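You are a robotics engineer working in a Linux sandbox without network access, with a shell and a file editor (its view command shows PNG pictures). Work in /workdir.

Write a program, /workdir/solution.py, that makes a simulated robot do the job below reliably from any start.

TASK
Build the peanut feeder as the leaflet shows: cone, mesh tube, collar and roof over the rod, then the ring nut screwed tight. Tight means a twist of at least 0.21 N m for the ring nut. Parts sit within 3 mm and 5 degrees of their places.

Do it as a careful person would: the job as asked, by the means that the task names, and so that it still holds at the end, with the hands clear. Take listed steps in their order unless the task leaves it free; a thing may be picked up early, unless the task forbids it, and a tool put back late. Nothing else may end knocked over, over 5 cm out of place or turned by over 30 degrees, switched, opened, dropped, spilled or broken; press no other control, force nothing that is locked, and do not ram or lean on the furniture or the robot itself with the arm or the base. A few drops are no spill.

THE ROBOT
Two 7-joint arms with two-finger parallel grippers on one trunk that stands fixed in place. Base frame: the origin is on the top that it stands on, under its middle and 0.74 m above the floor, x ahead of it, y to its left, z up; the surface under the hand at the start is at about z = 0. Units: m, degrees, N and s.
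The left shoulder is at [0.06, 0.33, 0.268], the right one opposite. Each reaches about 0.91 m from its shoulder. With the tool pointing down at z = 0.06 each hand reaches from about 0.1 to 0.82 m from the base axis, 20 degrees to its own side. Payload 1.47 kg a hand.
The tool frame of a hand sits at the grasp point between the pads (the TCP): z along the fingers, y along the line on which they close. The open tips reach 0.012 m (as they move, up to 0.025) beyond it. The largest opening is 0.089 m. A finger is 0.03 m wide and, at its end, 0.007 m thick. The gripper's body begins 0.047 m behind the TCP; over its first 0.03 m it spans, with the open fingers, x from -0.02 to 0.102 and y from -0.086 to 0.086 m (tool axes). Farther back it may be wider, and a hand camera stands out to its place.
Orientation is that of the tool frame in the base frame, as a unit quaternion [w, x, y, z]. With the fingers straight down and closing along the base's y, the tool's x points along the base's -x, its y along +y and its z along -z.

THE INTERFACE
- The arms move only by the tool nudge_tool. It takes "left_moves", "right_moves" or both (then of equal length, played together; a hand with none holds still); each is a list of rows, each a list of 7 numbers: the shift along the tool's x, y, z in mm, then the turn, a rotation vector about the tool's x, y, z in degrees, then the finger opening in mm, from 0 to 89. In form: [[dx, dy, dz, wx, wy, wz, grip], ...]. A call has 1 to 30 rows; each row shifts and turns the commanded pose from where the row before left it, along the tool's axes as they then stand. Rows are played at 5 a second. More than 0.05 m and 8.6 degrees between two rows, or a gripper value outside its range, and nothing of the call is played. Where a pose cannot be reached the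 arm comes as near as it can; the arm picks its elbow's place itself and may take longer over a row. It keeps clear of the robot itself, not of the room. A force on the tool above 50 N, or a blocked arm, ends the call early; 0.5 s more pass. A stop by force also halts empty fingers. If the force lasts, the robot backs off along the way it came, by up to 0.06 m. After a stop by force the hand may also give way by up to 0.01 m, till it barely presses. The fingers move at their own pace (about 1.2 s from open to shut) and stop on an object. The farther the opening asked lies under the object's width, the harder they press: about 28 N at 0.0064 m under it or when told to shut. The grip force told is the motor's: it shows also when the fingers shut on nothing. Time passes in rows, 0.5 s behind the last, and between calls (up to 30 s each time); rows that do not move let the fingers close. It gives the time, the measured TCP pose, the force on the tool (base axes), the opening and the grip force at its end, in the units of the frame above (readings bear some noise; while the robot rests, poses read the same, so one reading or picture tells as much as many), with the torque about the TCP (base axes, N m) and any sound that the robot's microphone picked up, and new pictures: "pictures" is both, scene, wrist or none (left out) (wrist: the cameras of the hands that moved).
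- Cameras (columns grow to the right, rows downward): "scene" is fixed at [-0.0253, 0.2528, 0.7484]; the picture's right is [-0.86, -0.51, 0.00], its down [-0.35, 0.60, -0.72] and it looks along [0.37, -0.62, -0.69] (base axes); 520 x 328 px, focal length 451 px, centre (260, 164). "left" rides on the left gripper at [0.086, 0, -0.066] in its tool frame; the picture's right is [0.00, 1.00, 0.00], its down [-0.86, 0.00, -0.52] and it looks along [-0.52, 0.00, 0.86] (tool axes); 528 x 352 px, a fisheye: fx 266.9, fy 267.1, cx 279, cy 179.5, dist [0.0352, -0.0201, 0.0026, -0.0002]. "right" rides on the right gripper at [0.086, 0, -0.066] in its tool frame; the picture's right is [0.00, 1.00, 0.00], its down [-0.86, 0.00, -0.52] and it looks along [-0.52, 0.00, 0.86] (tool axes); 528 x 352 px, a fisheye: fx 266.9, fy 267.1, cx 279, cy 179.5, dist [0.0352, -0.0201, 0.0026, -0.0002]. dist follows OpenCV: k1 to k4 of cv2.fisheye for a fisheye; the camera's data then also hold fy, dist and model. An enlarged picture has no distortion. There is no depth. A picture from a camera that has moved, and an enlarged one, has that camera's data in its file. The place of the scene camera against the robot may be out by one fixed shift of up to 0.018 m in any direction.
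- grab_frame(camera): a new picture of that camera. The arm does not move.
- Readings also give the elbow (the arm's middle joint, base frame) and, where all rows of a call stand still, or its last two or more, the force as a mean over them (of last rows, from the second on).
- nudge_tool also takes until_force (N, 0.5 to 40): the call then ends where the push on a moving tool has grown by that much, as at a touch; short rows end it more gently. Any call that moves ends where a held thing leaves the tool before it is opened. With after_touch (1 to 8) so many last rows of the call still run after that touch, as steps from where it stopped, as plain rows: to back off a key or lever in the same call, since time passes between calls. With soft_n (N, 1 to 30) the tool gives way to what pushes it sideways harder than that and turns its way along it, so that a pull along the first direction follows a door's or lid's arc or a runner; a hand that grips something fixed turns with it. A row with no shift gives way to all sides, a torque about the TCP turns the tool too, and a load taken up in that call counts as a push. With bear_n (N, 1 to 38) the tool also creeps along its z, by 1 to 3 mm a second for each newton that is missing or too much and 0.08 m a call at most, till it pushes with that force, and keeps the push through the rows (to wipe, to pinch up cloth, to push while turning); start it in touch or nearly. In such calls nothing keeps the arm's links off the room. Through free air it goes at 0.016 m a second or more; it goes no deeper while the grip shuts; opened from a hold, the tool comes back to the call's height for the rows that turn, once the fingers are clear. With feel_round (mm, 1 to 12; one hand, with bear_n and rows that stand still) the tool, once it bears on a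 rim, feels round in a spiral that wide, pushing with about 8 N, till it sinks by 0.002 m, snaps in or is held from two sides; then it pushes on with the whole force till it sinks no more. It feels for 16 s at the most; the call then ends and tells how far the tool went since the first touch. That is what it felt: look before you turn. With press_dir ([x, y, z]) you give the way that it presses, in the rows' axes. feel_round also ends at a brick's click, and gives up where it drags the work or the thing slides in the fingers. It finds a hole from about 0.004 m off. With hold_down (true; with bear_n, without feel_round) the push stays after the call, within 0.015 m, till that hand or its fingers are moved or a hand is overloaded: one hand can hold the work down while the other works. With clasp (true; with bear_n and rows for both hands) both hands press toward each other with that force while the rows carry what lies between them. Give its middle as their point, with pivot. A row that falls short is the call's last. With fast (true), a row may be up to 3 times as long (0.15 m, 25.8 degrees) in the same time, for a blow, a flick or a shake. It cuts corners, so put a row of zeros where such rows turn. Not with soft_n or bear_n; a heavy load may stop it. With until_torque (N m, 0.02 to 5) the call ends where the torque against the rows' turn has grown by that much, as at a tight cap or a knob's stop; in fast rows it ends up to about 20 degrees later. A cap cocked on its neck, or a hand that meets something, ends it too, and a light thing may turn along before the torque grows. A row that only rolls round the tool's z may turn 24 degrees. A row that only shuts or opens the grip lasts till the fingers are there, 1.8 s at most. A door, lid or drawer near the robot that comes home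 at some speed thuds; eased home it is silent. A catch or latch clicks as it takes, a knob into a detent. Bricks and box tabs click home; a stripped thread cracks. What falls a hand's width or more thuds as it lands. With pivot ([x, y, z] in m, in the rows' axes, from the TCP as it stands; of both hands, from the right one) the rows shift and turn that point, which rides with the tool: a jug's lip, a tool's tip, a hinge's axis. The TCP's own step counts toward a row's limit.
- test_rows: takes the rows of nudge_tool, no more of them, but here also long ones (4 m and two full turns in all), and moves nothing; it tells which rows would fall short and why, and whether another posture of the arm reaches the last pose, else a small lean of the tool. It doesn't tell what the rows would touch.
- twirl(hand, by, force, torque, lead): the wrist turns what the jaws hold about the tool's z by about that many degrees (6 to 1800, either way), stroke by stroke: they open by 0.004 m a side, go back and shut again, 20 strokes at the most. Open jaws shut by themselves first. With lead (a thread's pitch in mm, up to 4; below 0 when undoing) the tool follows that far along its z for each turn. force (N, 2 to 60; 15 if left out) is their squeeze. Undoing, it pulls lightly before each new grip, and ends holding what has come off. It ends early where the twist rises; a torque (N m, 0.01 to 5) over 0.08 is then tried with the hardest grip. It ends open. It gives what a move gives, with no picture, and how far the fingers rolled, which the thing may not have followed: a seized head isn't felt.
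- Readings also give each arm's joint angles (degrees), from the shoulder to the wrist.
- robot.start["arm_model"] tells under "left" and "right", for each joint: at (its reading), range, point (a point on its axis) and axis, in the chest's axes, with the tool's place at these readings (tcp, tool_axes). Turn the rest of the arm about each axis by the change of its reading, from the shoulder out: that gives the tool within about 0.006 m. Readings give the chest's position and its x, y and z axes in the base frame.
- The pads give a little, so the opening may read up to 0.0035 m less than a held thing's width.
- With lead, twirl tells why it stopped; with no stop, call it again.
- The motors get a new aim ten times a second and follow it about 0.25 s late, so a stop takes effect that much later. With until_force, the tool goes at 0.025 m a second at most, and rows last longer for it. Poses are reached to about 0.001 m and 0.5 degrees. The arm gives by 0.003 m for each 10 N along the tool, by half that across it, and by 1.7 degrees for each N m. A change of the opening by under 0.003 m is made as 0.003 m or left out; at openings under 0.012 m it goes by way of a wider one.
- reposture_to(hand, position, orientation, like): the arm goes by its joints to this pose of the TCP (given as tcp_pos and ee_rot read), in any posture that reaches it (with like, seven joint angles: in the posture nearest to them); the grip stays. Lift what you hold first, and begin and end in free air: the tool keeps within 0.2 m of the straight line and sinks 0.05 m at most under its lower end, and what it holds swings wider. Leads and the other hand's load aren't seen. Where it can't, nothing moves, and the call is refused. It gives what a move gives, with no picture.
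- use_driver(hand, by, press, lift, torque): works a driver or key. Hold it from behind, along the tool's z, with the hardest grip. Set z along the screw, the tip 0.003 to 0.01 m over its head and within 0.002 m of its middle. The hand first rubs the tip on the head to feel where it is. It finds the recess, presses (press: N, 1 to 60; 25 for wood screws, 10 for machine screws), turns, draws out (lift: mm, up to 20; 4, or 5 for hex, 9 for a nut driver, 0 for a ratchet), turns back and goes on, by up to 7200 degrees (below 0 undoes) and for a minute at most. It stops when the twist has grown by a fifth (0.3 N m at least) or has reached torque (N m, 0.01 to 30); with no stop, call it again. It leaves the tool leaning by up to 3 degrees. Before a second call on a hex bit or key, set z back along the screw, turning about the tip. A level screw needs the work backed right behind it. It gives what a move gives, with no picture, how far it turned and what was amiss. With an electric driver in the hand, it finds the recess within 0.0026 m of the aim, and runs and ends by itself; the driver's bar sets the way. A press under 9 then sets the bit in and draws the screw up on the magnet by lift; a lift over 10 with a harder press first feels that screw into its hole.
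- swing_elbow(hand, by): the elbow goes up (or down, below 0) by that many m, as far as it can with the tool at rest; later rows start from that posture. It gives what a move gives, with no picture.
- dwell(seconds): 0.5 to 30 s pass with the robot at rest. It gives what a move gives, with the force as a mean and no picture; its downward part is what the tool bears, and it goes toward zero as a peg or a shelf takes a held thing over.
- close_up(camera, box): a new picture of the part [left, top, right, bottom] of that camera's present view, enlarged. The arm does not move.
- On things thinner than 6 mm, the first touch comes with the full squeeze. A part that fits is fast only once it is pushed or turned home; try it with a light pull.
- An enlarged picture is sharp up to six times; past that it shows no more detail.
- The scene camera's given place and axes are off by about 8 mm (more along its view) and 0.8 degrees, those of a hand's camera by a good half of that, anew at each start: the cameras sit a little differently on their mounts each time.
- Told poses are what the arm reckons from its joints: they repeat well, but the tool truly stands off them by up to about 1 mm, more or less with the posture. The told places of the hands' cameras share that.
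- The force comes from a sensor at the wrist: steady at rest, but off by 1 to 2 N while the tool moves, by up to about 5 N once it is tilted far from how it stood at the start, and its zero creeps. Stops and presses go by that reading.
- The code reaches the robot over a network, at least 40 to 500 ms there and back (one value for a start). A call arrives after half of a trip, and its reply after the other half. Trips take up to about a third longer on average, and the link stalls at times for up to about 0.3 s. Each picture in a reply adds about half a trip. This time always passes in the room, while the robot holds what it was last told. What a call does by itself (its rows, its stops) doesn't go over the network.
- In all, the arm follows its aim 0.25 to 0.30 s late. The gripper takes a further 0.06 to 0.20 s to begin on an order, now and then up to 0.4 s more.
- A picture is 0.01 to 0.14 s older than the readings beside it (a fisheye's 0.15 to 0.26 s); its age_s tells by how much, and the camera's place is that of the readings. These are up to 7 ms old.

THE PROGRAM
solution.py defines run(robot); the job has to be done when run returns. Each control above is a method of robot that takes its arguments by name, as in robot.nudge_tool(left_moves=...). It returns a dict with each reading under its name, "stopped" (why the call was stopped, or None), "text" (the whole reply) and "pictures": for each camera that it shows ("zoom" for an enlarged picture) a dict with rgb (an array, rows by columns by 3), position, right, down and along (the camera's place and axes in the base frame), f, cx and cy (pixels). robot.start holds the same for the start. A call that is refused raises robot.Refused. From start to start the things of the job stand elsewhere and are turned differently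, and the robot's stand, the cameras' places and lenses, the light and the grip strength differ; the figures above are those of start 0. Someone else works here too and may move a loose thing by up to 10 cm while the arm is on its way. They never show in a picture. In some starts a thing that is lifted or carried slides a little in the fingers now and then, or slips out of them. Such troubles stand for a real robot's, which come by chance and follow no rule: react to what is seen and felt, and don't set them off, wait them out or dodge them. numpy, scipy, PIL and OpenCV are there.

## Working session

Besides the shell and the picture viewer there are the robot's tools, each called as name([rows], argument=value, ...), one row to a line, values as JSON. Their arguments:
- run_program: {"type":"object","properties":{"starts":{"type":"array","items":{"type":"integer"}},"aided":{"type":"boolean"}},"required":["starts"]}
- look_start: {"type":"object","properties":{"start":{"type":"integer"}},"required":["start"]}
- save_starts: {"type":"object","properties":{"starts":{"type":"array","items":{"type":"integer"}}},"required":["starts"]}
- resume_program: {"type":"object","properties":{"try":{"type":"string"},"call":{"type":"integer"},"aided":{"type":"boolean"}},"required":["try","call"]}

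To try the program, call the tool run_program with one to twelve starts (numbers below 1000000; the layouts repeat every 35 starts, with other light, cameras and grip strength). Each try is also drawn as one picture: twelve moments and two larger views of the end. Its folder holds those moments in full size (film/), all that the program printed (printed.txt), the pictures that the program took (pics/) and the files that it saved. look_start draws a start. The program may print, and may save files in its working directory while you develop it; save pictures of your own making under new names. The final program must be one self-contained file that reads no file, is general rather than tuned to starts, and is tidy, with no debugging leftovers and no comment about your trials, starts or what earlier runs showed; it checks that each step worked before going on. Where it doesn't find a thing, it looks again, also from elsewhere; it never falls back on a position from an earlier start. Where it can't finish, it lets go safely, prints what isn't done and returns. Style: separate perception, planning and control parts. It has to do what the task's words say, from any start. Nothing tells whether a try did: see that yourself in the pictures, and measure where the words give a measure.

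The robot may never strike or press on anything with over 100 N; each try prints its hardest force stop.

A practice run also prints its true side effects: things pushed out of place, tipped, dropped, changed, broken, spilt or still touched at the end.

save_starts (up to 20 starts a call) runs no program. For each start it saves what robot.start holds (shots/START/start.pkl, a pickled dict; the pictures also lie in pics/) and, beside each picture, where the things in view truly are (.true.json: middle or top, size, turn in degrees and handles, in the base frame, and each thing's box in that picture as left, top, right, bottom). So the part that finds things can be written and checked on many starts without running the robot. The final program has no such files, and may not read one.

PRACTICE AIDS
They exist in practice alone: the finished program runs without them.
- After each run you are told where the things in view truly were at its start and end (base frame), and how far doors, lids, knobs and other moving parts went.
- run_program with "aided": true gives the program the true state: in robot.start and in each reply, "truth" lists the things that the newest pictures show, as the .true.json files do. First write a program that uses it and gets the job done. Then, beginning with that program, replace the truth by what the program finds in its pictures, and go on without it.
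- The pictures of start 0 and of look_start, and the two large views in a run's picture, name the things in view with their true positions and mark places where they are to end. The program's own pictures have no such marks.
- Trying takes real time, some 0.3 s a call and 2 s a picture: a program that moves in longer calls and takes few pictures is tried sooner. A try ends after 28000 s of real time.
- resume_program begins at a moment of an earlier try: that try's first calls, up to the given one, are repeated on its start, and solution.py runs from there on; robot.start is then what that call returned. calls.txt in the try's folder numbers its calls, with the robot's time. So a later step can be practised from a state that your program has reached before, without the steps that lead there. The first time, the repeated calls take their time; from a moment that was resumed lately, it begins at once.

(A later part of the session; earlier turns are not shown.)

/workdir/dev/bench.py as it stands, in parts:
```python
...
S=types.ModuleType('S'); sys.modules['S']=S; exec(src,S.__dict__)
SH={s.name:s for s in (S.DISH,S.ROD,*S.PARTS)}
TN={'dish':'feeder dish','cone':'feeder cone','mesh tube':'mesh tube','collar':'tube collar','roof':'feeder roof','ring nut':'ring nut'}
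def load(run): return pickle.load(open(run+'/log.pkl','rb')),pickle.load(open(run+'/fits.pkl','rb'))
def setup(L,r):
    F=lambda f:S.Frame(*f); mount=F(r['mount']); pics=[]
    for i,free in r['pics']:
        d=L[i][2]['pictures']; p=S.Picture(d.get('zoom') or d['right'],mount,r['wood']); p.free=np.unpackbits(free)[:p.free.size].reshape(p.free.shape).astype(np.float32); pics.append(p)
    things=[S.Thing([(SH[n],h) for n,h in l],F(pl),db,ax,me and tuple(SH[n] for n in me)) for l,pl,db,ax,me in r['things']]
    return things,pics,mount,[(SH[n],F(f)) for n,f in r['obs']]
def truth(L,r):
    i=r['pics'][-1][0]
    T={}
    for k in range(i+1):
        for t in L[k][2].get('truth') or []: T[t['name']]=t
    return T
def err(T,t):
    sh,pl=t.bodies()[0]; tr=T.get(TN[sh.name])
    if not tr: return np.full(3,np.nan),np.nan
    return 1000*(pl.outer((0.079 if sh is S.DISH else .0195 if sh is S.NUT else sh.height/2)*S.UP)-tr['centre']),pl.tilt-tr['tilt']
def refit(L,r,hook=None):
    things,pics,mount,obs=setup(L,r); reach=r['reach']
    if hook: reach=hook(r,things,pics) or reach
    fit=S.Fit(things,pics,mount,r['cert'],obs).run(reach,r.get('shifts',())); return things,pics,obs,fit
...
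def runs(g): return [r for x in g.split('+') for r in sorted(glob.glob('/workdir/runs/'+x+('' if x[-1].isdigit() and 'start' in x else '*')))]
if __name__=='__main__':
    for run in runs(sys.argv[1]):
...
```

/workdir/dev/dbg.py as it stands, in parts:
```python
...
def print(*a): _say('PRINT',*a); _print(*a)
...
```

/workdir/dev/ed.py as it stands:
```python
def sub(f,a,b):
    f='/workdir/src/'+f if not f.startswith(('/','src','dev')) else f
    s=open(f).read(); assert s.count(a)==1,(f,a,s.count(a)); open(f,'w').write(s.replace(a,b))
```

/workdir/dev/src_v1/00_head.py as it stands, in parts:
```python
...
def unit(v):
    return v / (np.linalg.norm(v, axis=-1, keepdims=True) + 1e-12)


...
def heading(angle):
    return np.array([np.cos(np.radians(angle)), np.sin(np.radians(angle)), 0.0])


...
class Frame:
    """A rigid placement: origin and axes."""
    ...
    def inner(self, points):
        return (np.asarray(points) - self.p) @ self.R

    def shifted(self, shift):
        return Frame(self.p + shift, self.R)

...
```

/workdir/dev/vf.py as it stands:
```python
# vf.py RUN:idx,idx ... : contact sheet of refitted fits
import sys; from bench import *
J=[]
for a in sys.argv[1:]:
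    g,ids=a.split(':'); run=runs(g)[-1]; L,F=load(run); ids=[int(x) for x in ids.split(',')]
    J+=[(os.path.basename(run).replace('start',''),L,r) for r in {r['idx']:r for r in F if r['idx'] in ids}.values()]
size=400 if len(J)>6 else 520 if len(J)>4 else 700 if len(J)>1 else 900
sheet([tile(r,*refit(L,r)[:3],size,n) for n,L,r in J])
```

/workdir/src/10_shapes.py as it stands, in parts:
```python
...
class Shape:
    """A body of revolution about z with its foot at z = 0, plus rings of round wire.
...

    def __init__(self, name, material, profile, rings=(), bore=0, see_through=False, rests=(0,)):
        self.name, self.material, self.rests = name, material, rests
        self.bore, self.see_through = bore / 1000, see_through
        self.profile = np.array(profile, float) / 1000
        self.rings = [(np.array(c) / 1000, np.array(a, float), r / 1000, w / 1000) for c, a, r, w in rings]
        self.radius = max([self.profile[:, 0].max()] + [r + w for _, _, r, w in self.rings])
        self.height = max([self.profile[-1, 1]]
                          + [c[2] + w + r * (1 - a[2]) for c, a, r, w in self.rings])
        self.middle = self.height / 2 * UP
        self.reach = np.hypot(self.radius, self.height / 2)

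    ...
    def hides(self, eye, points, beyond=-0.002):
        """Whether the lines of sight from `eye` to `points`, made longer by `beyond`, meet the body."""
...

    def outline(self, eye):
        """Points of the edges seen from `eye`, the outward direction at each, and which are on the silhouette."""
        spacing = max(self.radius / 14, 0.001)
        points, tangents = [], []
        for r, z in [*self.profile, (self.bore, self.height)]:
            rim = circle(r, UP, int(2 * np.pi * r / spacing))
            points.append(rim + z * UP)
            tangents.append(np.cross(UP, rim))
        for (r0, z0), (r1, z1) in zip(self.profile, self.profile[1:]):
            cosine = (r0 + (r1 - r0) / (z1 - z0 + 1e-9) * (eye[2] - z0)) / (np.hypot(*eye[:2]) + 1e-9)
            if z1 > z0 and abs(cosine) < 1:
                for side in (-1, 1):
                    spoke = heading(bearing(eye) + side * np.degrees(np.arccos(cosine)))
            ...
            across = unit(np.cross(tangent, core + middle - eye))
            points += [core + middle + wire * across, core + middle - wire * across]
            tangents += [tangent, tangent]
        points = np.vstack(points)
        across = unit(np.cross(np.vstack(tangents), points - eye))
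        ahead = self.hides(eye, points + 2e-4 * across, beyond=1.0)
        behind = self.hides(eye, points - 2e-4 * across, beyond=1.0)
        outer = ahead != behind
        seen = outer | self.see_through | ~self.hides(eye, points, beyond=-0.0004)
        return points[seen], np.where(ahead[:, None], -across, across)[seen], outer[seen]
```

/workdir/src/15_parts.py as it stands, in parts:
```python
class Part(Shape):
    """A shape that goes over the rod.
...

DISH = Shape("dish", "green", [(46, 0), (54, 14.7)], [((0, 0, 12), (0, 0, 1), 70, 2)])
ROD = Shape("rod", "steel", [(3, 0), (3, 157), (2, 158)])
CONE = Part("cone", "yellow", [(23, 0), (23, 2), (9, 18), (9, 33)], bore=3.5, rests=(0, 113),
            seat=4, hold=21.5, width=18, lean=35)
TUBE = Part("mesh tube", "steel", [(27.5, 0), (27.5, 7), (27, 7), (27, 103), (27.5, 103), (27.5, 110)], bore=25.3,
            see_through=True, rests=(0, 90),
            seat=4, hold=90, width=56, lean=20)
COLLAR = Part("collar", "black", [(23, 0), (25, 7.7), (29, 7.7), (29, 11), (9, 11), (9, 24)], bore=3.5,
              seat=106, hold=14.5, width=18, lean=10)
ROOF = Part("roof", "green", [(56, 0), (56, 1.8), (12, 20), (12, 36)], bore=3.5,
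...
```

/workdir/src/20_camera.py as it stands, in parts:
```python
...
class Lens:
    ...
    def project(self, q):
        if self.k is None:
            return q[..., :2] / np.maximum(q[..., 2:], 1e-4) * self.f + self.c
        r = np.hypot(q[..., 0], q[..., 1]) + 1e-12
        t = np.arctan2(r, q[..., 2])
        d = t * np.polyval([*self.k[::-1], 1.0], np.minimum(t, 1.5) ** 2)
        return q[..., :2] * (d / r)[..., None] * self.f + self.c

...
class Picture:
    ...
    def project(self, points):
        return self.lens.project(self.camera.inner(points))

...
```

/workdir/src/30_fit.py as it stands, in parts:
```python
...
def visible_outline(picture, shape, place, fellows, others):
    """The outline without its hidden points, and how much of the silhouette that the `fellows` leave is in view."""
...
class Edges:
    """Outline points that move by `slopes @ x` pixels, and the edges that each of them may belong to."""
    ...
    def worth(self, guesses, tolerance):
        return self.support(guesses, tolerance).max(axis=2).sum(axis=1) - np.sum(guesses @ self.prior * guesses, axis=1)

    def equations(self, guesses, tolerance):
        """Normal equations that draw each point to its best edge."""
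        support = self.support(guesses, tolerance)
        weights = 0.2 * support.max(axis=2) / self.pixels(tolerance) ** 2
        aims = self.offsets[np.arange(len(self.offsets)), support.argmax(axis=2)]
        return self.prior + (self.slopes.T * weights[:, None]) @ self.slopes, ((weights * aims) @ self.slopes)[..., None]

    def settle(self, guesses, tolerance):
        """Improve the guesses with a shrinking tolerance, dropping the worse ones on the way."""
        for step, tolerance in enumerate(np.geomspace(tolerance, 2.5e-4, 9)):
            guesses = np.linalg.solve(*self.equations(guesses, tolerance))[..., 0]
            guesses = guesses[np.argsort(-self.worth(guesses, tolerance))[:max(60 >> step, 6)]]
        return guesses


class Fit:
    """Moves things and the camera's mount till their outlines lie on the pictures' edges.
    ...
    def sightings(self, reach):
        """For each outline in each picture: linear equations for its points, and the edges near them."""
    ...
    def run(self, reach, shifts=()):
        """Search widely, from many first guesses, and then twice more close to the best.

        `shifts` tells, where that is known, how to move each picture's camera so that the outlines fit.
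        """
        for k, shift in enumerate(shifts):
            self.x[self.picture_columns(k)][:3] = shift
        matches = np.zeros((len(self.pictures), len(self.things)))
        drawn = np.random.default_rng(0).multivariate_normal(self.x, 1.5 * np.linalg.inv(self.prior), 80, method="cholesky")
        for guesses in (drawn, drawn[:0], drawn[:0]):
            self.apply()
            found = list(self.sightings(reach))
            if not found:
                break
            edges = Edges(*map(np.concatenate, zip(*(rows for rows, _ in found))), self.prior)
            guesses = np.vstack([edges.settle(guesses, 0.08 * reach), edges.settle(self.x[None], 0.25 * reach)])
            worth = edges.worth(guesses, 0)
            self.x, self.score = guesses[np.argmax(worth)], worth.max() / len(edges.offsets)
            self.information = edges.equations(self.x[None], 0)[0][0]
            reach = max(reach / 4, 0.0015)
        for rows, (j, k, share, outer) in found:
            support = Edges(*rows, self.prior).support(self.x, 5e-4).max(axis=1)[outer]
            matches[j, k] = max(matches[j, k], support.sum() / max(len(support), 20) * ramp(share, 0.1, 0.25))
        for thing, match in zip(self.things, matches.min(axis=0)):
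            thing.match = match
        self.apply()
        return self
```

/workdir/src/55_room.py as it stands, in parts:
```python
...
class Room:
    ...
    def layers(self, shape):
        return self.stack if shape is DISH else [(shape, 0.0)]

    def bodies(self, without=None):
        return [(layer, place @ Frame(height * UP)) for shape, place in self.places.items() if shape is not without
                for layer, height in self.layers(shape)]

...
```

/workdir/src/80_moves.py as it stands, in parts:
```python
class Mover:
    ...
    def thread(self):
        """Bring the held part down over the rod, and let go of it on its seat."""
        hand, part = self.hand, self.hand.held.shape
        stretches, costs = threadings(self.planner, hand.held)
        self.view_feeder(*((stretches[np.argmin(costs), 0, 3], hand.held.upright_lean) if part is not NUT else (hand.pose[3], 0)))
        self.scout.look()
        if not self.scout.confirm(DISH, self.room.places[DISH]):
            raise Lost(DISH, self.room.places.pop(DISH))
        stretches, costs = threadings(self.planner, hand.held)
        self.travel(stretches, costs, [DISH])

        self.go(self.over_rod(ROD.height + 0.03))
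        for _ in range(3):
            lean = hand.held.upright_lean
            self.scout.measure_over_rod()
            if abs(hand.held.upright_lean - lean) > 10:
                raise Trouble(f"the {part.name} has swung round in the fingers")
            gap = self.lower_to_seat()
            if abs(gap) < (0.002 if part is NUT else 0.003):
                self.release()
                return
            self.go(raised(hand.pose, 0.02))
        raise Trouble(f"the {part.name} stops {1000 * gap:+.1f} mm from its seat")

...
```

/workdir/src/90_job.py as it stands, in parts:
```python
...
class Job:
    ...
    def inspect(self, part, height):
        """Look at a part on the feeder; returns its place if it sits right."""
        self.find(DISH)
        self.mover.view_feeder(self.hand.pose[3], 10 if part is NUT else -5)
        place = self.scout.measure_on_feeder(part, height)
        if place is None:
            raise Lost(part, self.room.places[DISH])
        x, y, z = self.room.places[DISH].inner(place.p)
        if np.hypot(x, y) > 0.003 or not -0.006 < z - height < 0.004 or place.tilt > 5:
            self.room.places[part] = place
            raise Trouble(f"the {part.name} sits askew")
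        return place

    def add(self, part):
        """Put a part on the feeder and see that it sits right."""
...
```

View /workdir/dev/a.png

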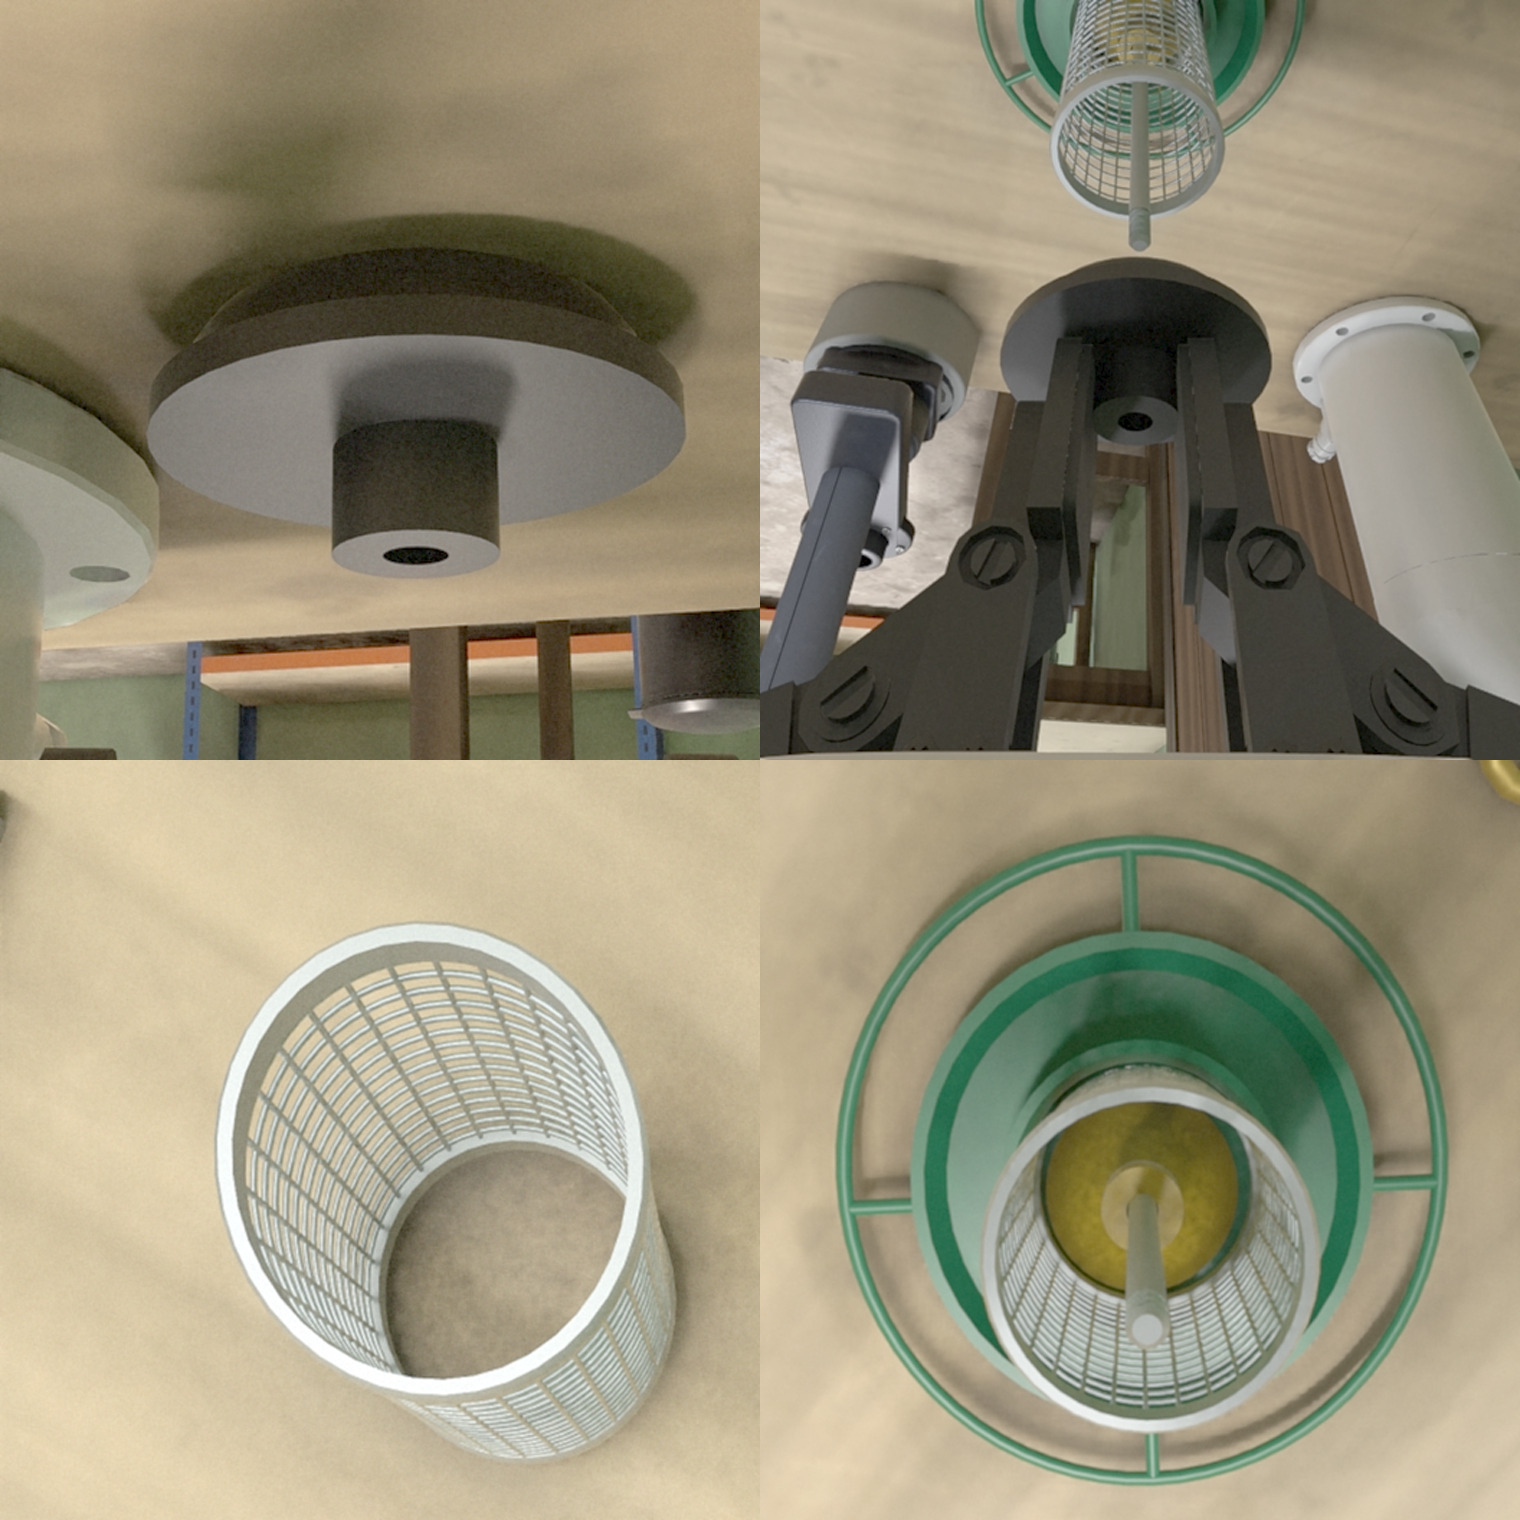

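```bash
cd /workdir/dev && export OMP_NUM_THREADS=1 OPENBLAS_NUM_THREADS=1 && python3 - <<'E'
from ed import sub
sub('10_shapes.py','''bore=0, see_through=False, rests=(0,)):
        self.name, self.material, self.rests = name, material, rests
        self.bore, self.see_through = bore / 1000, see_through
''','''bore=0, rests=(0,)):
        self.name, self.material, self.bore, self.rests = name, material, bore / 1000, rests
''')
sub('10_shapes.py','''    def outline(self, eye):''','''    def rims(self):
        return [*self.profile, (self.bore, self.height)]

    def shows(self, eye, points):
        """Whether points on the body's edges can be seen from `eye`."""
        return ~self.hides(eye, points, beyond=-0.0004)

    def outline(self, eye):''')
sub('10_shapes.py','for r, z in [*self.profile, (self.bore, self.height)]:','for r, z in self.rims():')
sub('10_shapes.py','seen = outer | self.see_through | ~self.hides(eye, points, beyond=-0.0004)','seen = outer | self.shows(eye, points)')
sub('15_parts.py','''

DISH = Shape(''','''

class Mesh(Part):
    """A tube that can be seen through, but for a solid band at each end."""
    BAND = 0.007

    def rims(self):
        return itertools.product((self.bore, self.radius), (0, self.BAND, self.height - self.BAND, self.height))

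    def shows(self, eye, points):
        spokes, view = points * [1, 1, 0], eye - points
        outside = np.linalg.norm(spokes, axis=1) > (self.bore + self.radius) / 2
        upper = (points[:, 2] + 0.001) % (self.height - self.BAND) > self.BAND / 2
        return (outside == (np.sum(view * spokes, axis=1) > 0)) | (upper == (view[:, 2] > 0))


DISH = Shape(''')
sub('15_parts.py','TUBE = Part(','TUBE = Mesh(')
sub('15_parts.py','see_through=True, ','')
E
cat > t_res.py <<'E'
# t_res.py RUNS name : joint estimate of rim dimensions (pose per picture marginalised)
from bench import *
import collections
name=sys.argv[2]; sh=SH[name]; V=np.array(list(sh.rims())); nv=len(V)
H=np.zeros((2*nv+2,)*2); g=np.zeros(2*nv+2); N=0; D=[]
for run in runs(sys.argv[1]):
  if run.endswith(('022_start4','022_start2')): continue
  L,F=load(run)
  for r in F:
    if len(r['pics'])>1 or r['who'] in('calibrate','<lambda>') or r['things'][0][0][0][0]!=name or not r['mount'][0].any(): continue
    T=truth(L,r); things,pics,mount,obs=setup(L,r); t=things[0]; t.place=S.Frame(*r['out'][0][0]); e,_=err(T,t)
    if not np.linalg.norm(e)<3.5 or T[TN[name]]['tilt']>1: continue
    t.place=S.Frame(np.array(T[TN[name]]['centre'])-[0,0,sh.height/2+t.layers[0][1]]); t.doubt=(.0008,.0008,.0005,.4,.4,.01); t.axes=np.eye(3); obs=obs+[b for th in things[1:] for b in th.bodies()]
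    fit=S.Fit([t],pics,mount,r['cert'],obs).run(.003); p=pics[0]; f=t.bodies()[0][1]
    (A,off,cl,px),_=next(fit.sightings(.0015)); pts,out,outer,_=S.visible_outline(p,sh,f,[],obs); uv=p.project(pts); n=S.unit(p.project(pts+1e-4*out)-uv)
    loc=f.inner(pts); rz=np.c_[np.hypot(loc[:,0],loc[:,1]),loc[:,2]]; rad=S.unit(loc*[1,1,0])@f.R.T
    J=np.c_[((p.project(pts+1e-5*rad)-uv)*n).sum(1),((p.project(pts+1e-5*f.R[:,2])-uv)*n).sum(1)]/1e-5
    d=np.linalg.norm(rz[:,None]-V,axis=2); ids=np.where(d.min(1)<1e-5,d.argmin(1),nv); B=np.zeros((len(pts),nv+1,2)); B[np.arange(len(pts)),ids]=J
    D.append([A,B.reshape(len(pts),-1),off,cl,px,fit.prior,fit.x,ids])
y=np.zeros(2*nv+2)
for tol in np.geomspace(8e-4,2.5e-4,14):
    H=np.eye(len(y))/.001**2; g=np.zeros(len(y)); el=[]; W=np.zeros((nv+1,2))
    for d in D:
        A,B,off,cl,px,P,x,ids=d; s=np.maximum(tol/px,.6); sup=cl/(1+(((A@x+B@y)[:,None]-off)/s[:,None])**2/2)**2; w=.2*sup.max(1)/s**2; a=off[np.arange(len(off)),sup.argmax(1)]
        Ki=np.linalg.inv(P+(A.T*w)@A); C=(A.T*w)@B; b=(A.T*w)@a; H+=(B.T*w)@B-C.T@Ki@C; g+=(B.T*w)@a-C.T@Ki@b; el.append((Ki,C,b)); np.add.at(W,ids,np.c_[sup.max(1),np.ones(len(ids))])
    y=np.linalg.solve(H,g)
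    for d,(Ki,C,b) in zip(D,el): d[6]=Ki@(b-C@y)
sd=np.sqrt(np.diag(np.linalg.inv(H))).reshape(-1,2)*1000
print(name,len(D),'pictures')
for v,d,s,w in zip([*V,np.zeros(2)],y.reshape(-1,2),sd,W): print(' ',(v*1000).round(1),'->',((v+d)*1000).round(2),'sd',s.round(2),'n %d support %.2f'%(w[1],w[0]/max(w[1],1)))
E
(python3 t_res.py 022+023 collar; python3 t_res.py 022+023 cone) > /tmp/a.txt & (python3 t_res.py 022+023 "mesh tube"; python3 t_res.py 022+023 roof) ; wait; cat /tmp/a.txt
```

```text
mesh tube 37 pictures
  [25.3  0. ] -> [25.84 -0.33] sd [0.06 0.29] n 1697 support 0.10
  [25.3  7. ] -> [25.32  7.11] sd [0.04 0.23] n 2837 support 0.10
  [ 25.3 103. ] -> [ 25.5  103.09] sd [0.06 0.16] n 1628 support 0.19
  [ 25.3 110. ] -> [ 25.38 110.1 ] sd [0.03 0.16] n 2719 support 0.35
  [27.5  0. ] -> [27.83  0.97] sd [0.06 0.25] n 1314 support 0.31
  [27.5  7. ] -> [27.72  7.9 ] sd [0.04 0.23] n 3086 support 0.11
  [ 27.5 103. ] -> [ 27.94 103.66] sd [0.04 0.17] n 1243 support 0.19
  [ 27.5 110. ] -> [ 27.31 110.15] sd [0.03 0.15] n 2886 support 0.45
  [0. 0.] -> [0.24 0.13] sd [0.03 0.29] n 3978 support 0.43
roof 17 pictures
  [56.  0.] -> [56.02 -0.13] sd [0.09 0.31] n 482 support 0.63
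  [56.   1.8] -> [56.03  1.7 ] sd [0.08 0.28] n 1350 support 0.71
  [12. 20.] -> [12.02 19.87] sd [0.18 0.37] n 90 support 0.38
  [12. 36.] -> [12.04 35.89] sd [0.05 0.25] n 262 support 0.46
  [ 3.5 36. ] -> [ 3.5 35.9] sd [0.09 0.28] n 75 support 0.48
  [0. 0.] -> [ 0.01 -0.03] sd [0.13 0.98] n 28 support 0.72
collar 27 pictures
  [23.  0.] -> [23.   -0.16] sd [0.3  0.36] n 215 support 0.31
  [25.   7.7] -> [25.   7.7] sd [1. 1.] n 0 support 0.00
  [29.   7.7] -> [28.98  7.79] sd [0.05 0.23] n 1033 support 0.32
  [29. 11.] -> [29.01 11.82] sd [0.04 0.21] n 2093 support 0.67
  [ 9. 11.] -> [ 8.98 11.75] sd [0.12 0.28] n 252 support 0.23
  [ 9. 24.] -> [ 9.02 23.84] sd [0.05 0.2 ] n 635 support 0.32
  [ 3.5 24. ] -> [ 3.5  23.88] sd [0.06 0.21] n 246 support 0.41
  [0. 0.] -> [-0.01  0.06] sd [0.06 0.96] n 114 support 0.71
cone 35 pictures
  [23.  0.] -> [22.93 -0.11] sd [0.03 0.18] n 1528 support 0.79
  [23.  2.] -> [22.92  1.93] sd [0.03 0.17] n 2313 support 0.70
  [ 9. 18.] -> [ 8.98 17.92] sd [0.11 0.19] n 308 support 0.30
  [ 9. 33.] -> [ 9.02 32.91] sd [0.03 0.16] n 985 support 0.54
  [ 3.5 33. ] -> [ 3.54 32.93] sd [0.05 0.17] n 353 support 0.46
  [0. 0.] -> [-0.07 -0.05] sd [0.03 0.18] n 699 support 0.75
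```

```bash
cd /workdir/dev && export OMP_NUM_THREADS=1 OPENBLAS_NUM_THREADS=1 && python3 - <<'E'
from ed import sub
sub('15_parts.py','[(23, 0), (25, 7.7), (29, 7.7), (29, 11), (9, 11), (9, 24)]','[(23, 0), (25, 8), (29, 8), (29, 12), (9, 12), (9, 24)]')
sub('15_parts.py','[(27.5, 0), (27.5, 7), (27, 7), (27, 103), (27.5, 103), (27.5, 110)], bore=25.3,\n            ','[(27.4, 0), (27.4, 110)], bore=25.4, ')
sub('15_parts.py','hold=14.5','hold=15.5')
E
grep -n "TUBE =" -A2 ../src/15_parts.py
cat > mk.py <<'E'
# mk.py RUNS : refit all logged fits (and displaced copies) and cache per-point data
from bench import *
from multiprocessing import Pool
def one(run):
    L,F=load(run); out=[]; rng=np.random.default_rng(1); cal=[q['idx'] for q in F if q['who']=='calibrate']; seen=set()
    for r in F:
        if r['who']=='calibrate': continue
        if r['who']=='<lambda>':
            if any(q['idx']==r['idx'] and q['who']=='measure_over_rod' for q in F) or r is not max((q for q in F if q['idx']==r['idx']),key=lambda q:q['out'][0][1]): continue
        T=truth(L,r)
        for fake in (0,1):
            things,pics,mount,obs=setup(L,r)
            if fake:
                if not good: continue
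                t=things[-1]; t.place=t.place.shifted(S.heading(rng.uniform(0,360))*rng.uniform(.018,.04))
            fit=S.Fit(things,pics,mount,r['cert'],obs).run(r['reach']); rows=list(fit.sightings(.0015)); good=False
            for k,t in enumerate(things):
                e,dt=err(T,t); e=np.linalg.norm(e); lim=4.5 if cal and r['idx']>cal[0] else 14; ok=bool(e<lim and (abs(dt)<4 or t.layers[0][0] is S.TUBE and abs(dt)>176)); good=ok
                if fake and (k<len(things)-1 or ok): continue
                B=[]
                for (A,off,cl,px),(j,kk,share,outer) in rows:
                    if kk==k: B.append(dict(res=(off-(A@fit.x)[:,None]),cl=cl,px=px[0],share=share,outer=outer))
                out.append(dict(id=os.path.basename(run).replace('start','')+':%d'%r['idx']+'f'*fake,name=t.layers[0][0].name,who=r['who'][:12],ok=ok,e=e,match=t.match,B=B,cal=lim<5))
    return out
if __name__=='__main__':
    with Pool(2) as p: D=sum(p.map(one,[r for r in runs(sys.argv[1]) if not r.endswith('022_start4')],1),[])
    pickle.dump(D,open('/tmp/D.pkl','wb')); print(len(D))
E
cat > ev.py <<'E'
import pickle,numpy as np,sys
D=pickle.load(open('/tmp/D.pkl','rb'))
def ramp(x,a,b): return np.clip((x-a)/(b-a),0,1)
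def sup(b,tol,sat=1):
    s=max(tol/b['px'],.6); return (np.minimum(b['cl']/sat,1)/(1+(b['res']/s)**2/2)**2).max(1)
def M(f): return lambda d:max([f(b)*ramp(b['share'],.1,.25) for b in d['B']]+[0])
mean=lambda v:v.sum()/max(len(v),20)
ms={'now':M(lambda b:mean(sup(b,5e-4)[b['outer']])),
 'sat.5':M(lambda b:mean(sup(b,5e-4,.5)[b['outer']])),
 'sat.3':M(lambda b:mean(sup(b,5e-4,.3)[b['outer']])),
 'all.5':M(lambda b:mean(sup(b,5e-4,.5))),
 'mix.5':M(lambda b:mean(sup(b,5e-4,.5)[b['outer']])/2+mean(sup(b,5e-4,.5))/2),
 'sat.5t3':M(lambda b:mean(sup(b,3e-4,.5)[b['outer']])),
}
def show(k,n=4):
    f=ms[k]; print('==',k)
    for name in sorted({d['name'] for d in D}):
        t=sorted((round(f(d),2),d['id']) for d in D if d['name']==name and d['ok']); w=sorted(((round(f(d),2),d['id'],d['e']) for d in D if d['name']==name and not d['ok']),reverse=True)
        if len(sys.argv)>1: print(' ',name,len(t),'med',t[len(t)//2][0],*['%s=%s'%(b,a) for a,b in t[:n]],'| false',len(w),*['%s=%s(%.0f)'%(b,a,e) for a,b,e in w[:n]])
        else: print(' ',name,'med',t[len(t)//2][0],*[a for a,b in t[:5]],'| false',*[a for a,b,e in w[:6]])
for k in sys.argv[1:] or ms: show(k)
E
time python3 mk.py 022+023; python3 ev.py; python3 ev.py sat.5
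```

```text
31:TUBE = Mesh("mesh tube", "steel", [(27.4, 0), (27.4, 110)], bore=25.4, rests=(0, 90),
32-            seat=4, hold=90, width=56, lean=20)
33-COLLAR = Part("collar", "black", [(23, 0), (25, 8), (29, 8), (29, 12), (9, 12), (9, 24)], bore=3.5,
974
== now
  collar med 0.65 0.37 0.39 0.41 0.41 0.42 | false 0.84 0.82 0.82 0.82 0.81 0.81
  cone med 0.83 0.57 0.64 0.66 0.67 0.7 | false 0.14 0.13 0.12 0.12 0.1 0.08
  dish med 0.78 0.37 0.38 0.48 0.49 0.49 | false 0.55 0.53 0.39 0.21 0.2 0.18
  mesh tube med 0.48 0.25 0.27 0.28 0.3 0.33 | false 0.53 0.5 0.49 0.48 0.48 0.48
  ring nut med 0.61 0.07 0.21 0.36 0.36 0.37 | false 0.18 0.15 0.15 0.13 0.13 0.11
  roof med 0.89 0.64 0.71 0.74 0.75 0.77 | false 0.21 0.18 0.15 0.13 0.11 0.06
== sat.5
  collar med 0.76 0.6 0.63 0.65 0.65 0.66 | false 0.9 0.89 0.88 0.88 0.88 0.88
  cone med 0.94 0.72 0.78 0.79 0.8 0.8 | false 0.17 0.16 0.15 0.15 0.13 0.13
  dish med 0.83 0.48 0.56 0.59 0.6 0.63 | false 0.83 0.8 0.64 0.42 0.39 0.35
  mesh tube med 0.61 0.36 0.37 0.42 0.42 0.42 | false 0.6 0.52 0.51 0.5 0.5 0.5
  ring nut med 0.76 0.09 0.32 0.44 0.45 0.47 | false 0.23 0.2 0.18 0.16 0.16 0.16
  roof med 0.95 0.79 0.82 0.89 0.89 0.9 | false 0.22 0.19 0.15 0.13 0.12 0.08
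== sat.3
  collar med 0.77 0.6 0.64 0.65 0.66 0.68 | false 0.9 0.9 0.89 0.89 0.89 0.89
  cone med 0.94 0.72 0.79 0.8 0.81 0.81 | false 0.17 0.16 0.16 0.15 0.13 0.13
  dish med 0.83 0.48 0.56 0.59 0.6 0.64 | false 0.83 0.81 0.65 0.42 0.39 0.35
  mesh tube med 0.63 0.38 0.38 0.43 0.43 0.43 | false 0.6 0.52 0.51 0.5 0.5 0.5
  ring nut med 0.77 0.09 0.32 0.45 0.45 0.48 | false 0.34 0.2 0.18 0.17 0.16 0.16
  roof med 0.96 0.79 0.83 0.89 0.89 0.9 | false 0.22 0.19 0.15 0.13 0.12 0.08
== all.5
  collar med 0.71 0.59 0.59 0.62 0.63 0.64 | false 0.72 0.72 0.72 0.72 0.72 0.72
  cone med 0.9 0.55 0.65 0.65 0.69 0.69 | false 0.12 0.12 0.1 0.1 0.1 0.1
  dish med 0.82 0.38 0.56 0.59 0.61 0.62 | false 0.83 0.8 0.61 0.42 0.39 0.34
  mesh tube med 0.43 0.18 0.28 0.29 0.29 0.31 | false 0.36 0.31 0.3 0.27 0.24 0.23
  ring nut med 0.72 0.09 0.26 0.46 0.46 0.48 | false 0.22 0.17 0.17 0.16 0.15 0.14
  roof med 0.89 0.76 0.76 0.8 0.8 0.81 | false 0.18 0.15 0.13 0.1 0.07 0.07
== mix.5
  collar med 0.74 0.59 0.61 0.65 0.65 0.66 | false 0.81 0.81 0.8 0.8 0.8 0.8
  cone med 0.92 0.63 0.72 0.74 0.74 0.75 | false 0.15 0.14 0.13 0.13 0.11 0.11
  dish med 0.82 0.43 0.56 0.59 0.61 0.63 | false 0.83 0.8 0.62 0.42 0.39 0.34
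  mesh tube med 0.53 0.27 0.32 0.36 0.37 0.38 | false 0.45 0.38 0.38 0.36 0.35 0.35
  ring nut med 0.76 0.09 0.29 0.45 0.45 0.47 | false 0.22 0.18 0.17 0.15 0.15 0.15
  roof med 0.92 0.77 0.79 0.85 0.86 0.86 | false 0.2 0.17 0.14 0.11 0.09 0.07
== sat.5t3
  collar med 0.74 0.54 0.56 0.6 0.6 0.63 | false 0.81 0.81 0.8 0.8 0.79 0.79
  cone med 0.89 0.61 0.73 0.74 0.74 0.74 | false 0.14 0.14 0.12 0.12 0.12 0.11
  dish med 0.78 0.43 0.56 0.58 0.59 0.6 | false 0.78 0.74 0.57 0.4 0.35 0.31
  mesh tube med 0.53 0.29 0.31 0.32 0.34 0.35 | false 0.51 0.48 0.47 0.46 0.46 0.46
  ring nut med 0.7 0.07 0.24 0.39 0.39 0.41 | false 0.21 0.16 0.16 0.15 0.14 0.14
  roof med 0.91 0.7 0.73 0.82 0.83 0.84 | false 0.18 0.15 0.12 0.1 0.09 0.07
== sat.5
  collar 41 med 0.76 023_9:97=0.6 023_9:91=0.63 023_10:25=0.65 023_4:24=0.65 | false 57 023_3:115=0.9(4) 023_3:155=0.89(4) 023_3:147=0.88(4) 023_3:139=0.88(4)
  cone 47 med 0.94 023_9:8=0.72 023_4:62=0.78 023_8:40=0.79 023_10:94=0.8 | false 43 023_3:70f=0.17(20) 023_3:43=0.16(3) 023_8:29f=0.15(19) 023_10:24=0.15(17)
  dish 175 med 0.83 022_5:152=0.48 023_6:75=0.56 023_7:75=0.59 023_7:17=0.6 | false 185 023_10:21f=0.83(14) 023_8:22f=0.8(24) 023_6:31f=0.64(16) 023_6:35f=0.42(17)
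  mesh tube 52 med 0.61 022_0:63=0.36 022_5:36=0.37 022_0:86=0.42 023_10:73=0.42 | false 201 022_2:31=0.6(7) 023_10:145=0.52(172) 023_10:201=0.51(172) 023_8:163=0.5(324)
  ring nut 53 med 0.76 023_1:7=0.09 022_2:6=0.32 023_7:222=0.44 023_7:198=0.45 | false 52 023_6:290f=0.23(39) 023_7:10=0.2(291) 023_7:214f=0.18(19) 023_9:295f=0.16(15)
  roof 30 med 0.95 022_5:127=0.79 022_2:127=0.82 023_4:135=0.89 023_6:122=0.89 | false 38 023_4:171=0.22(5) 023_4:151=0.19(5) 023_4:148=0.15(6) 023_4:145=0.13(4)
real	2m41.194s
user	4m51.357s
sys	0m1.514s
```

```bash
cd /workdir/dev && export OMP_NUM_THREADS=1 OPENBLAS_NUM_THREADS=1 && python3 - <<'E'
from ed import sub
sub('30_fit.py','''            support = Edges(*rows, self.prior).support(self.x, 5e-4).max(axis=1)[outer]
''','''            A, offsets, clear, pixel_sizes = rows
            support = Edges(A, offsets, ramp(clear, 0, 0.5), pixel_sizes, self.prior).support(self.x, 5e-4).max(axis=1)[outer]
''')
E
python3 vf.py 022_start0:63,86 022_start5:36 023_start10:73 022_start2:31 023_start8:77
```

```text
(no output)
```

View /workdir/dev/a.png

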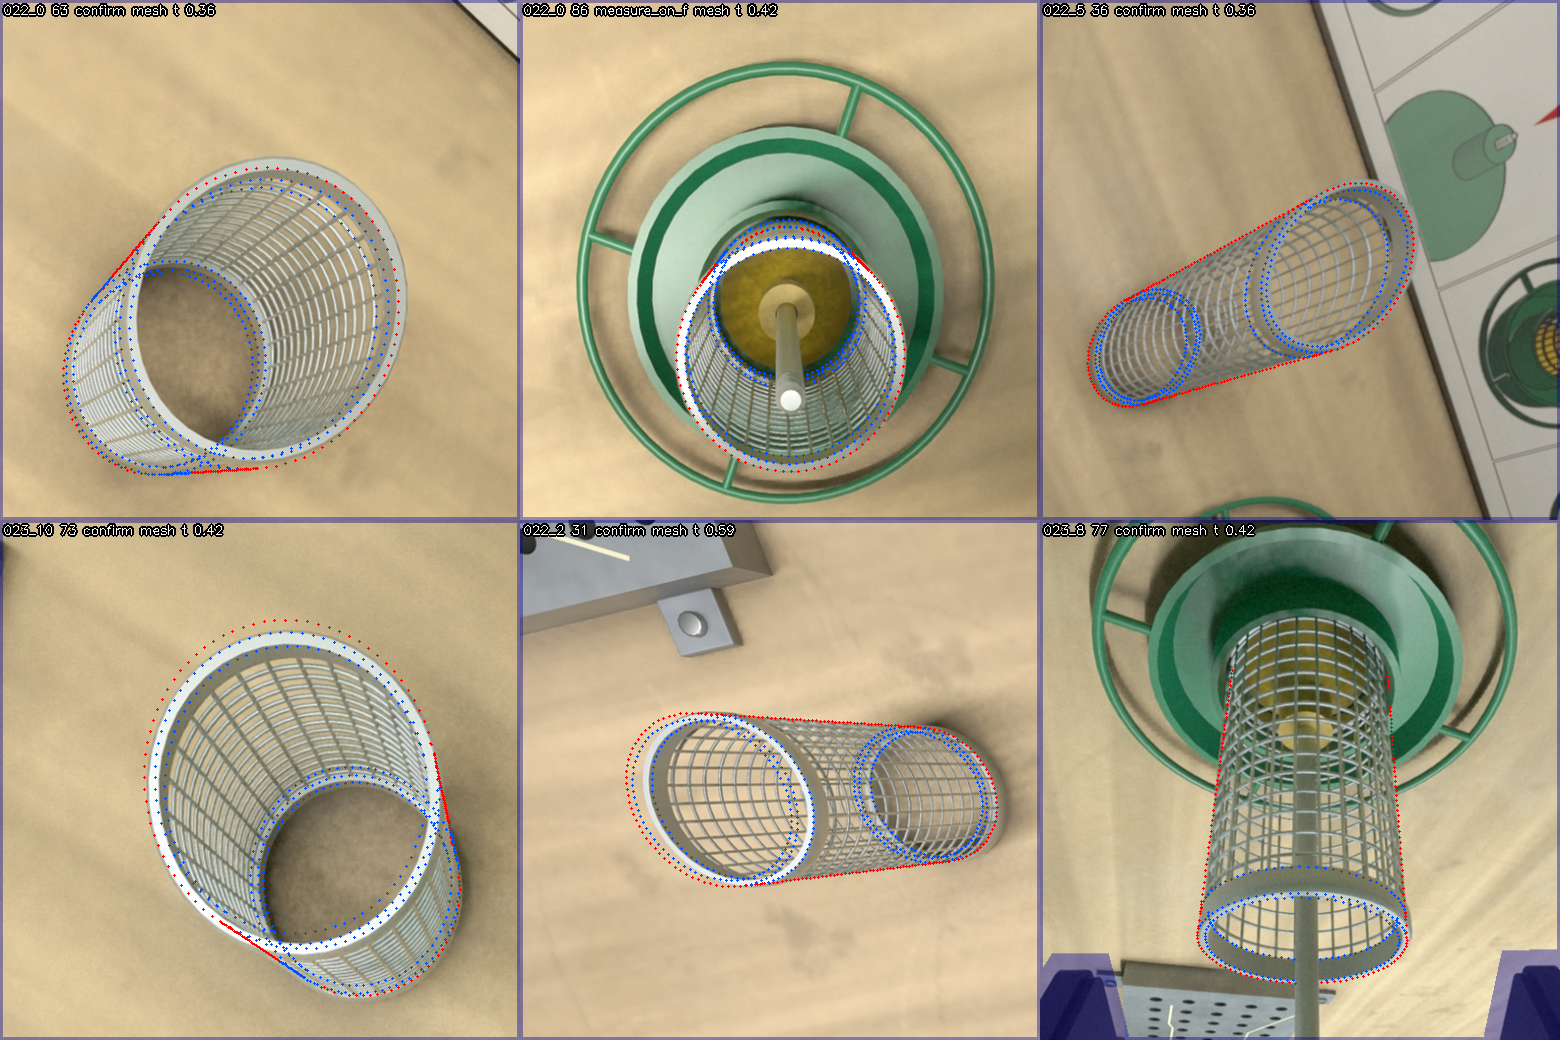

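```bash
cd /workdir/dev && export OMP_NUM_THREADS=1 OPENBLAS_NUM_THREADS=1 && cat > t_tube.py <<'E'
from bench import *
from multiprocessing import Pool
def one(run):
    L,F=load(run); out=[]
    for r in F:
        if r['who'] not in('confirm','measure_on_feeder') or r['things'][0][0][0][0]!='mesh tube': continue
        T=truth(L,r); th,_,_,_=setup(L,r); e0,_=err(T,th[0])
        if not np.linalg.norm(e0)<25 or th[0].place.tilt>45: continue
        a,_,_,fa=refit(L,r)
        def hook(r,things,pics): things[0].place=S.Frame(np.array(T['mesh tube']['centre'])-[0,0,.055])
        b,_,_,fb=refit(L,r,hook); d=np.linalg.norm(a[0].place.p-b[0].place.p)*1000
        out.append((os.path.basename(run).replace('start','')+':%d'%r['idx'],np.linalg.norm(e0),fa.score,a[0].match,np.linalg.norm(err(T,a[0])[0]),fb.score,b[0].match,np.linalg.norm(err(T,b[0])[0]),bool(r['mount'][0].any())))
    return out
if __name__=='__main__':
    with Pool(2) as p: D=sum(p.map(one,[r for r in runs(sys.argv[1]) if not r.endswith(('022_start4',))],1),[])
    for d in D:
        if abs(d[2]-d[5])>.02 or min(d[3],d[6])<.5: print('%s e0 %.0f | score %.2f m %.2f e %.1f | from truth %.2f m %.2f e %.1f %s'%d)
    print(len(D),np.median([d[3] for d in D]),np.median([d[6] for d in D]))
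E
python3 t_tube.py 022+023
```

```text
022_0:9 e0 5 | score 0.22 m 0.58 e 5.8 | from truth 0.15 m 0.53 e 1.8 False
022_0:63 e0 3 | score 0.11 m 0.36 e 0.9 | from truth 0.30 m 0.73 e 1.1 True
022_0:86 e0 1 | score 0.23 m 0.42 e 0.4 | from truth 0.23 m 0.42 e 0.3 True
022_2:16 e0 13 | score 0.12 m 0.43 e 12.4 | from truth 0.12 m 0.44 e 1.7 False
022_2:31 e0 7 | score 0.20 m 0.59 e 7.2 | from truth 0.29 m 0.64 e 4.2 True
022_2:86 e0 2 | score 0.26 m 0.74 e 2.8 | from truth 0.30 m 0.92 e 4.3 True
022_5:27 e0 3 | score 0.19 m 0.48 e 2.8 | from truth 0.16 m 0.46 e 2.9 True
022_5:33 e0 2 | score 0.19 m 0.46 e 2.2 | from truth 0.20 m 0.46 e 2.2 True
022_5:36 e0 2 | score 0.11 m 0.36 e 1.7 | from truth 0.19 m 0.42 e 2.7 True
023_1:86 e0 1 | score 0.25 m 0.59 e 2.2 | from truth 0.19 m 0.43 e 0.8 True
023_10:10 e0 3 | score 0.14 m 0.57 e 2.3 | from truth 0.25 m 0.67 e 3.0 False
023_10:15 e0 14 | score 0.24 m 0.60 e 10.3 | from truth 0.11 m 0.47 e 4.1 False
023_10:73 e0 2 | score 0.11 m 0.42 e 2.5 | from truth 0.27 m 0.75 e 1.4 True
023_3:12 e0 3 | score 0.32 m 0.71 e 1.8 | from truth 0.26 m 0.61 e 0.4 False
023_4:11 e0 7 | score 0.14 m 0.51 e 8.1 | from truth 0.17 m 0.65 e 2.0 False
023_6:15 e0 7 | score 0.20 m 0.54 e 4.2 | from truth 0.16 m 0.61 e 1.5 False
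023_6:83 e0 1 | score 0.25 m 0.44 e 0.6 | from truth 0.28 m 0.73 e 2.2 True
023_7:9 e0 4 | score 0.15 m 0.52 e 5.6 | from truth 0.23 m 0.68 e 0.5 False
023_8:10 e0 8 | score 0.21 m 0.66 e 8.6 | from truth 0.29 m 0.69 e 1.1 False
023_8:73 e0 1 | score 0.27 m 0.65 e 0.7 | from truth 0.22 m 0.69 e 1.4 True
023_8:77 e0 2 | score 0.19 m 0.42 e 1.3 | from truth 0.33 m 0.54 e 1.4 True
023_9:11 e0 8 | score 0.28 m 0.69 e 6.9 | from truth 0.12 m 0.34 e 0.4 False
023_9:76 e0 1 | score 0.34 m 0.82 e 2.1 | from truth 0.27 m 0.70 e 1.7 True
43 0.6083329179125034 0.6541625663892265
```

```bash
cd /workdir/dev && export OMP_NUM_THREADS=1 OPENBLAS_NUM_THREADS=1 && python3 - <<'E'
from ed import sub
sub('30_fit.py','''            guesses = np.linalg.solve(*self.equations(guesses, tolerance))[..., 0]
            guesses = guesses[np.argsort(-self.worth(guesses, tolerance))[:max(60 >> step, 6)]]
''','''            guesses = guesses[np.argsort(-self.support(guesses, tolerance).max(axis=2).sum(axis=1))[:max(120 >> step, 6)]]
            guesses = np.linalg.solve(*self.equations(guesses, tolerance))[..., 0]
''')
sub('30_fit.py','1.5 * np.linalg.inv(self.prior), 80,','np.linalg.inv(self.prior), 800,')
E
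time python3 t_tube.py 022+023
```

```text
022_0:86 e0 1 | score 0.23 m 0.42 e 0.4 | from truth 0.23 m 0.42 e 0.3 True
022_2:16 e0 13 | score 0.18 m 0.44 e 10.1 | from truth 0.25 m 0.78 e 2.7 False
022_2:31 e0 7 | score 0.20 m 0.60 e 7.2 | from truth 0.29 m 0.64 e 4.2 True
022_2:86 e0 2 | score 0.32 m 0.94 e 4.8 | from truth 0.30 m 0.92 e 4.2 True
022_5:27 e0 3 | score 0.21 m 0.51 e 2.5 | from truth 0.21 m 0.50 e 2.4 True
022_5:33 e0 2 | score 0.19 m 0.46 e 2.2 | from truth 0.20 m 0.46 e 2.2 True
022_5:36 e0 2 | score 0.11 m 0.36 e 1.6 | from truth 0.20 m 0.42 e 2.7 True
023_10:10 e0 3 | score 0.25 m 0.68 e 4.7 | from truth 0.19 m 0.55 e 3.0 False
023_10:15 e0 14 | score 0.24 m 0.59 e 10.3 | from truth 0.10 m 0.38 e 2.6 False
023_4:11 e0 7 | score 0.32 m 0.74 e 6.6 | from truth 0.17 m 0.65 e 2.1 False
023_6:83 e0 1 | score 0.25 m 0.45 e 0.6 | from truth 0.28 m 0.72 e 2.2 True
023_7:64 e0 1 | score 0.17 m 0.49 e 1.8 | from truth 0.18 m 0.51 e 2.4 True
023_8:10 e0 8 | score 0.29 m 0.70 e 5.2 | from truth 0.22 m 0.62 e 2.7 False
023_8:77 e0 2 | score 0.19 m 0.42 e 1.4 | from truth 0.33 m 0.54 e 1.4 True
023_9:11 e0 8 | score 0.28 m 0.69 e 6.9 | from truth 0.12 m 0.32 e 0.2 False
43 0.6605240168160562 0.6509549894770879
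real	0m13.525s
user	0m24.283s
sys	0m1.510s
```

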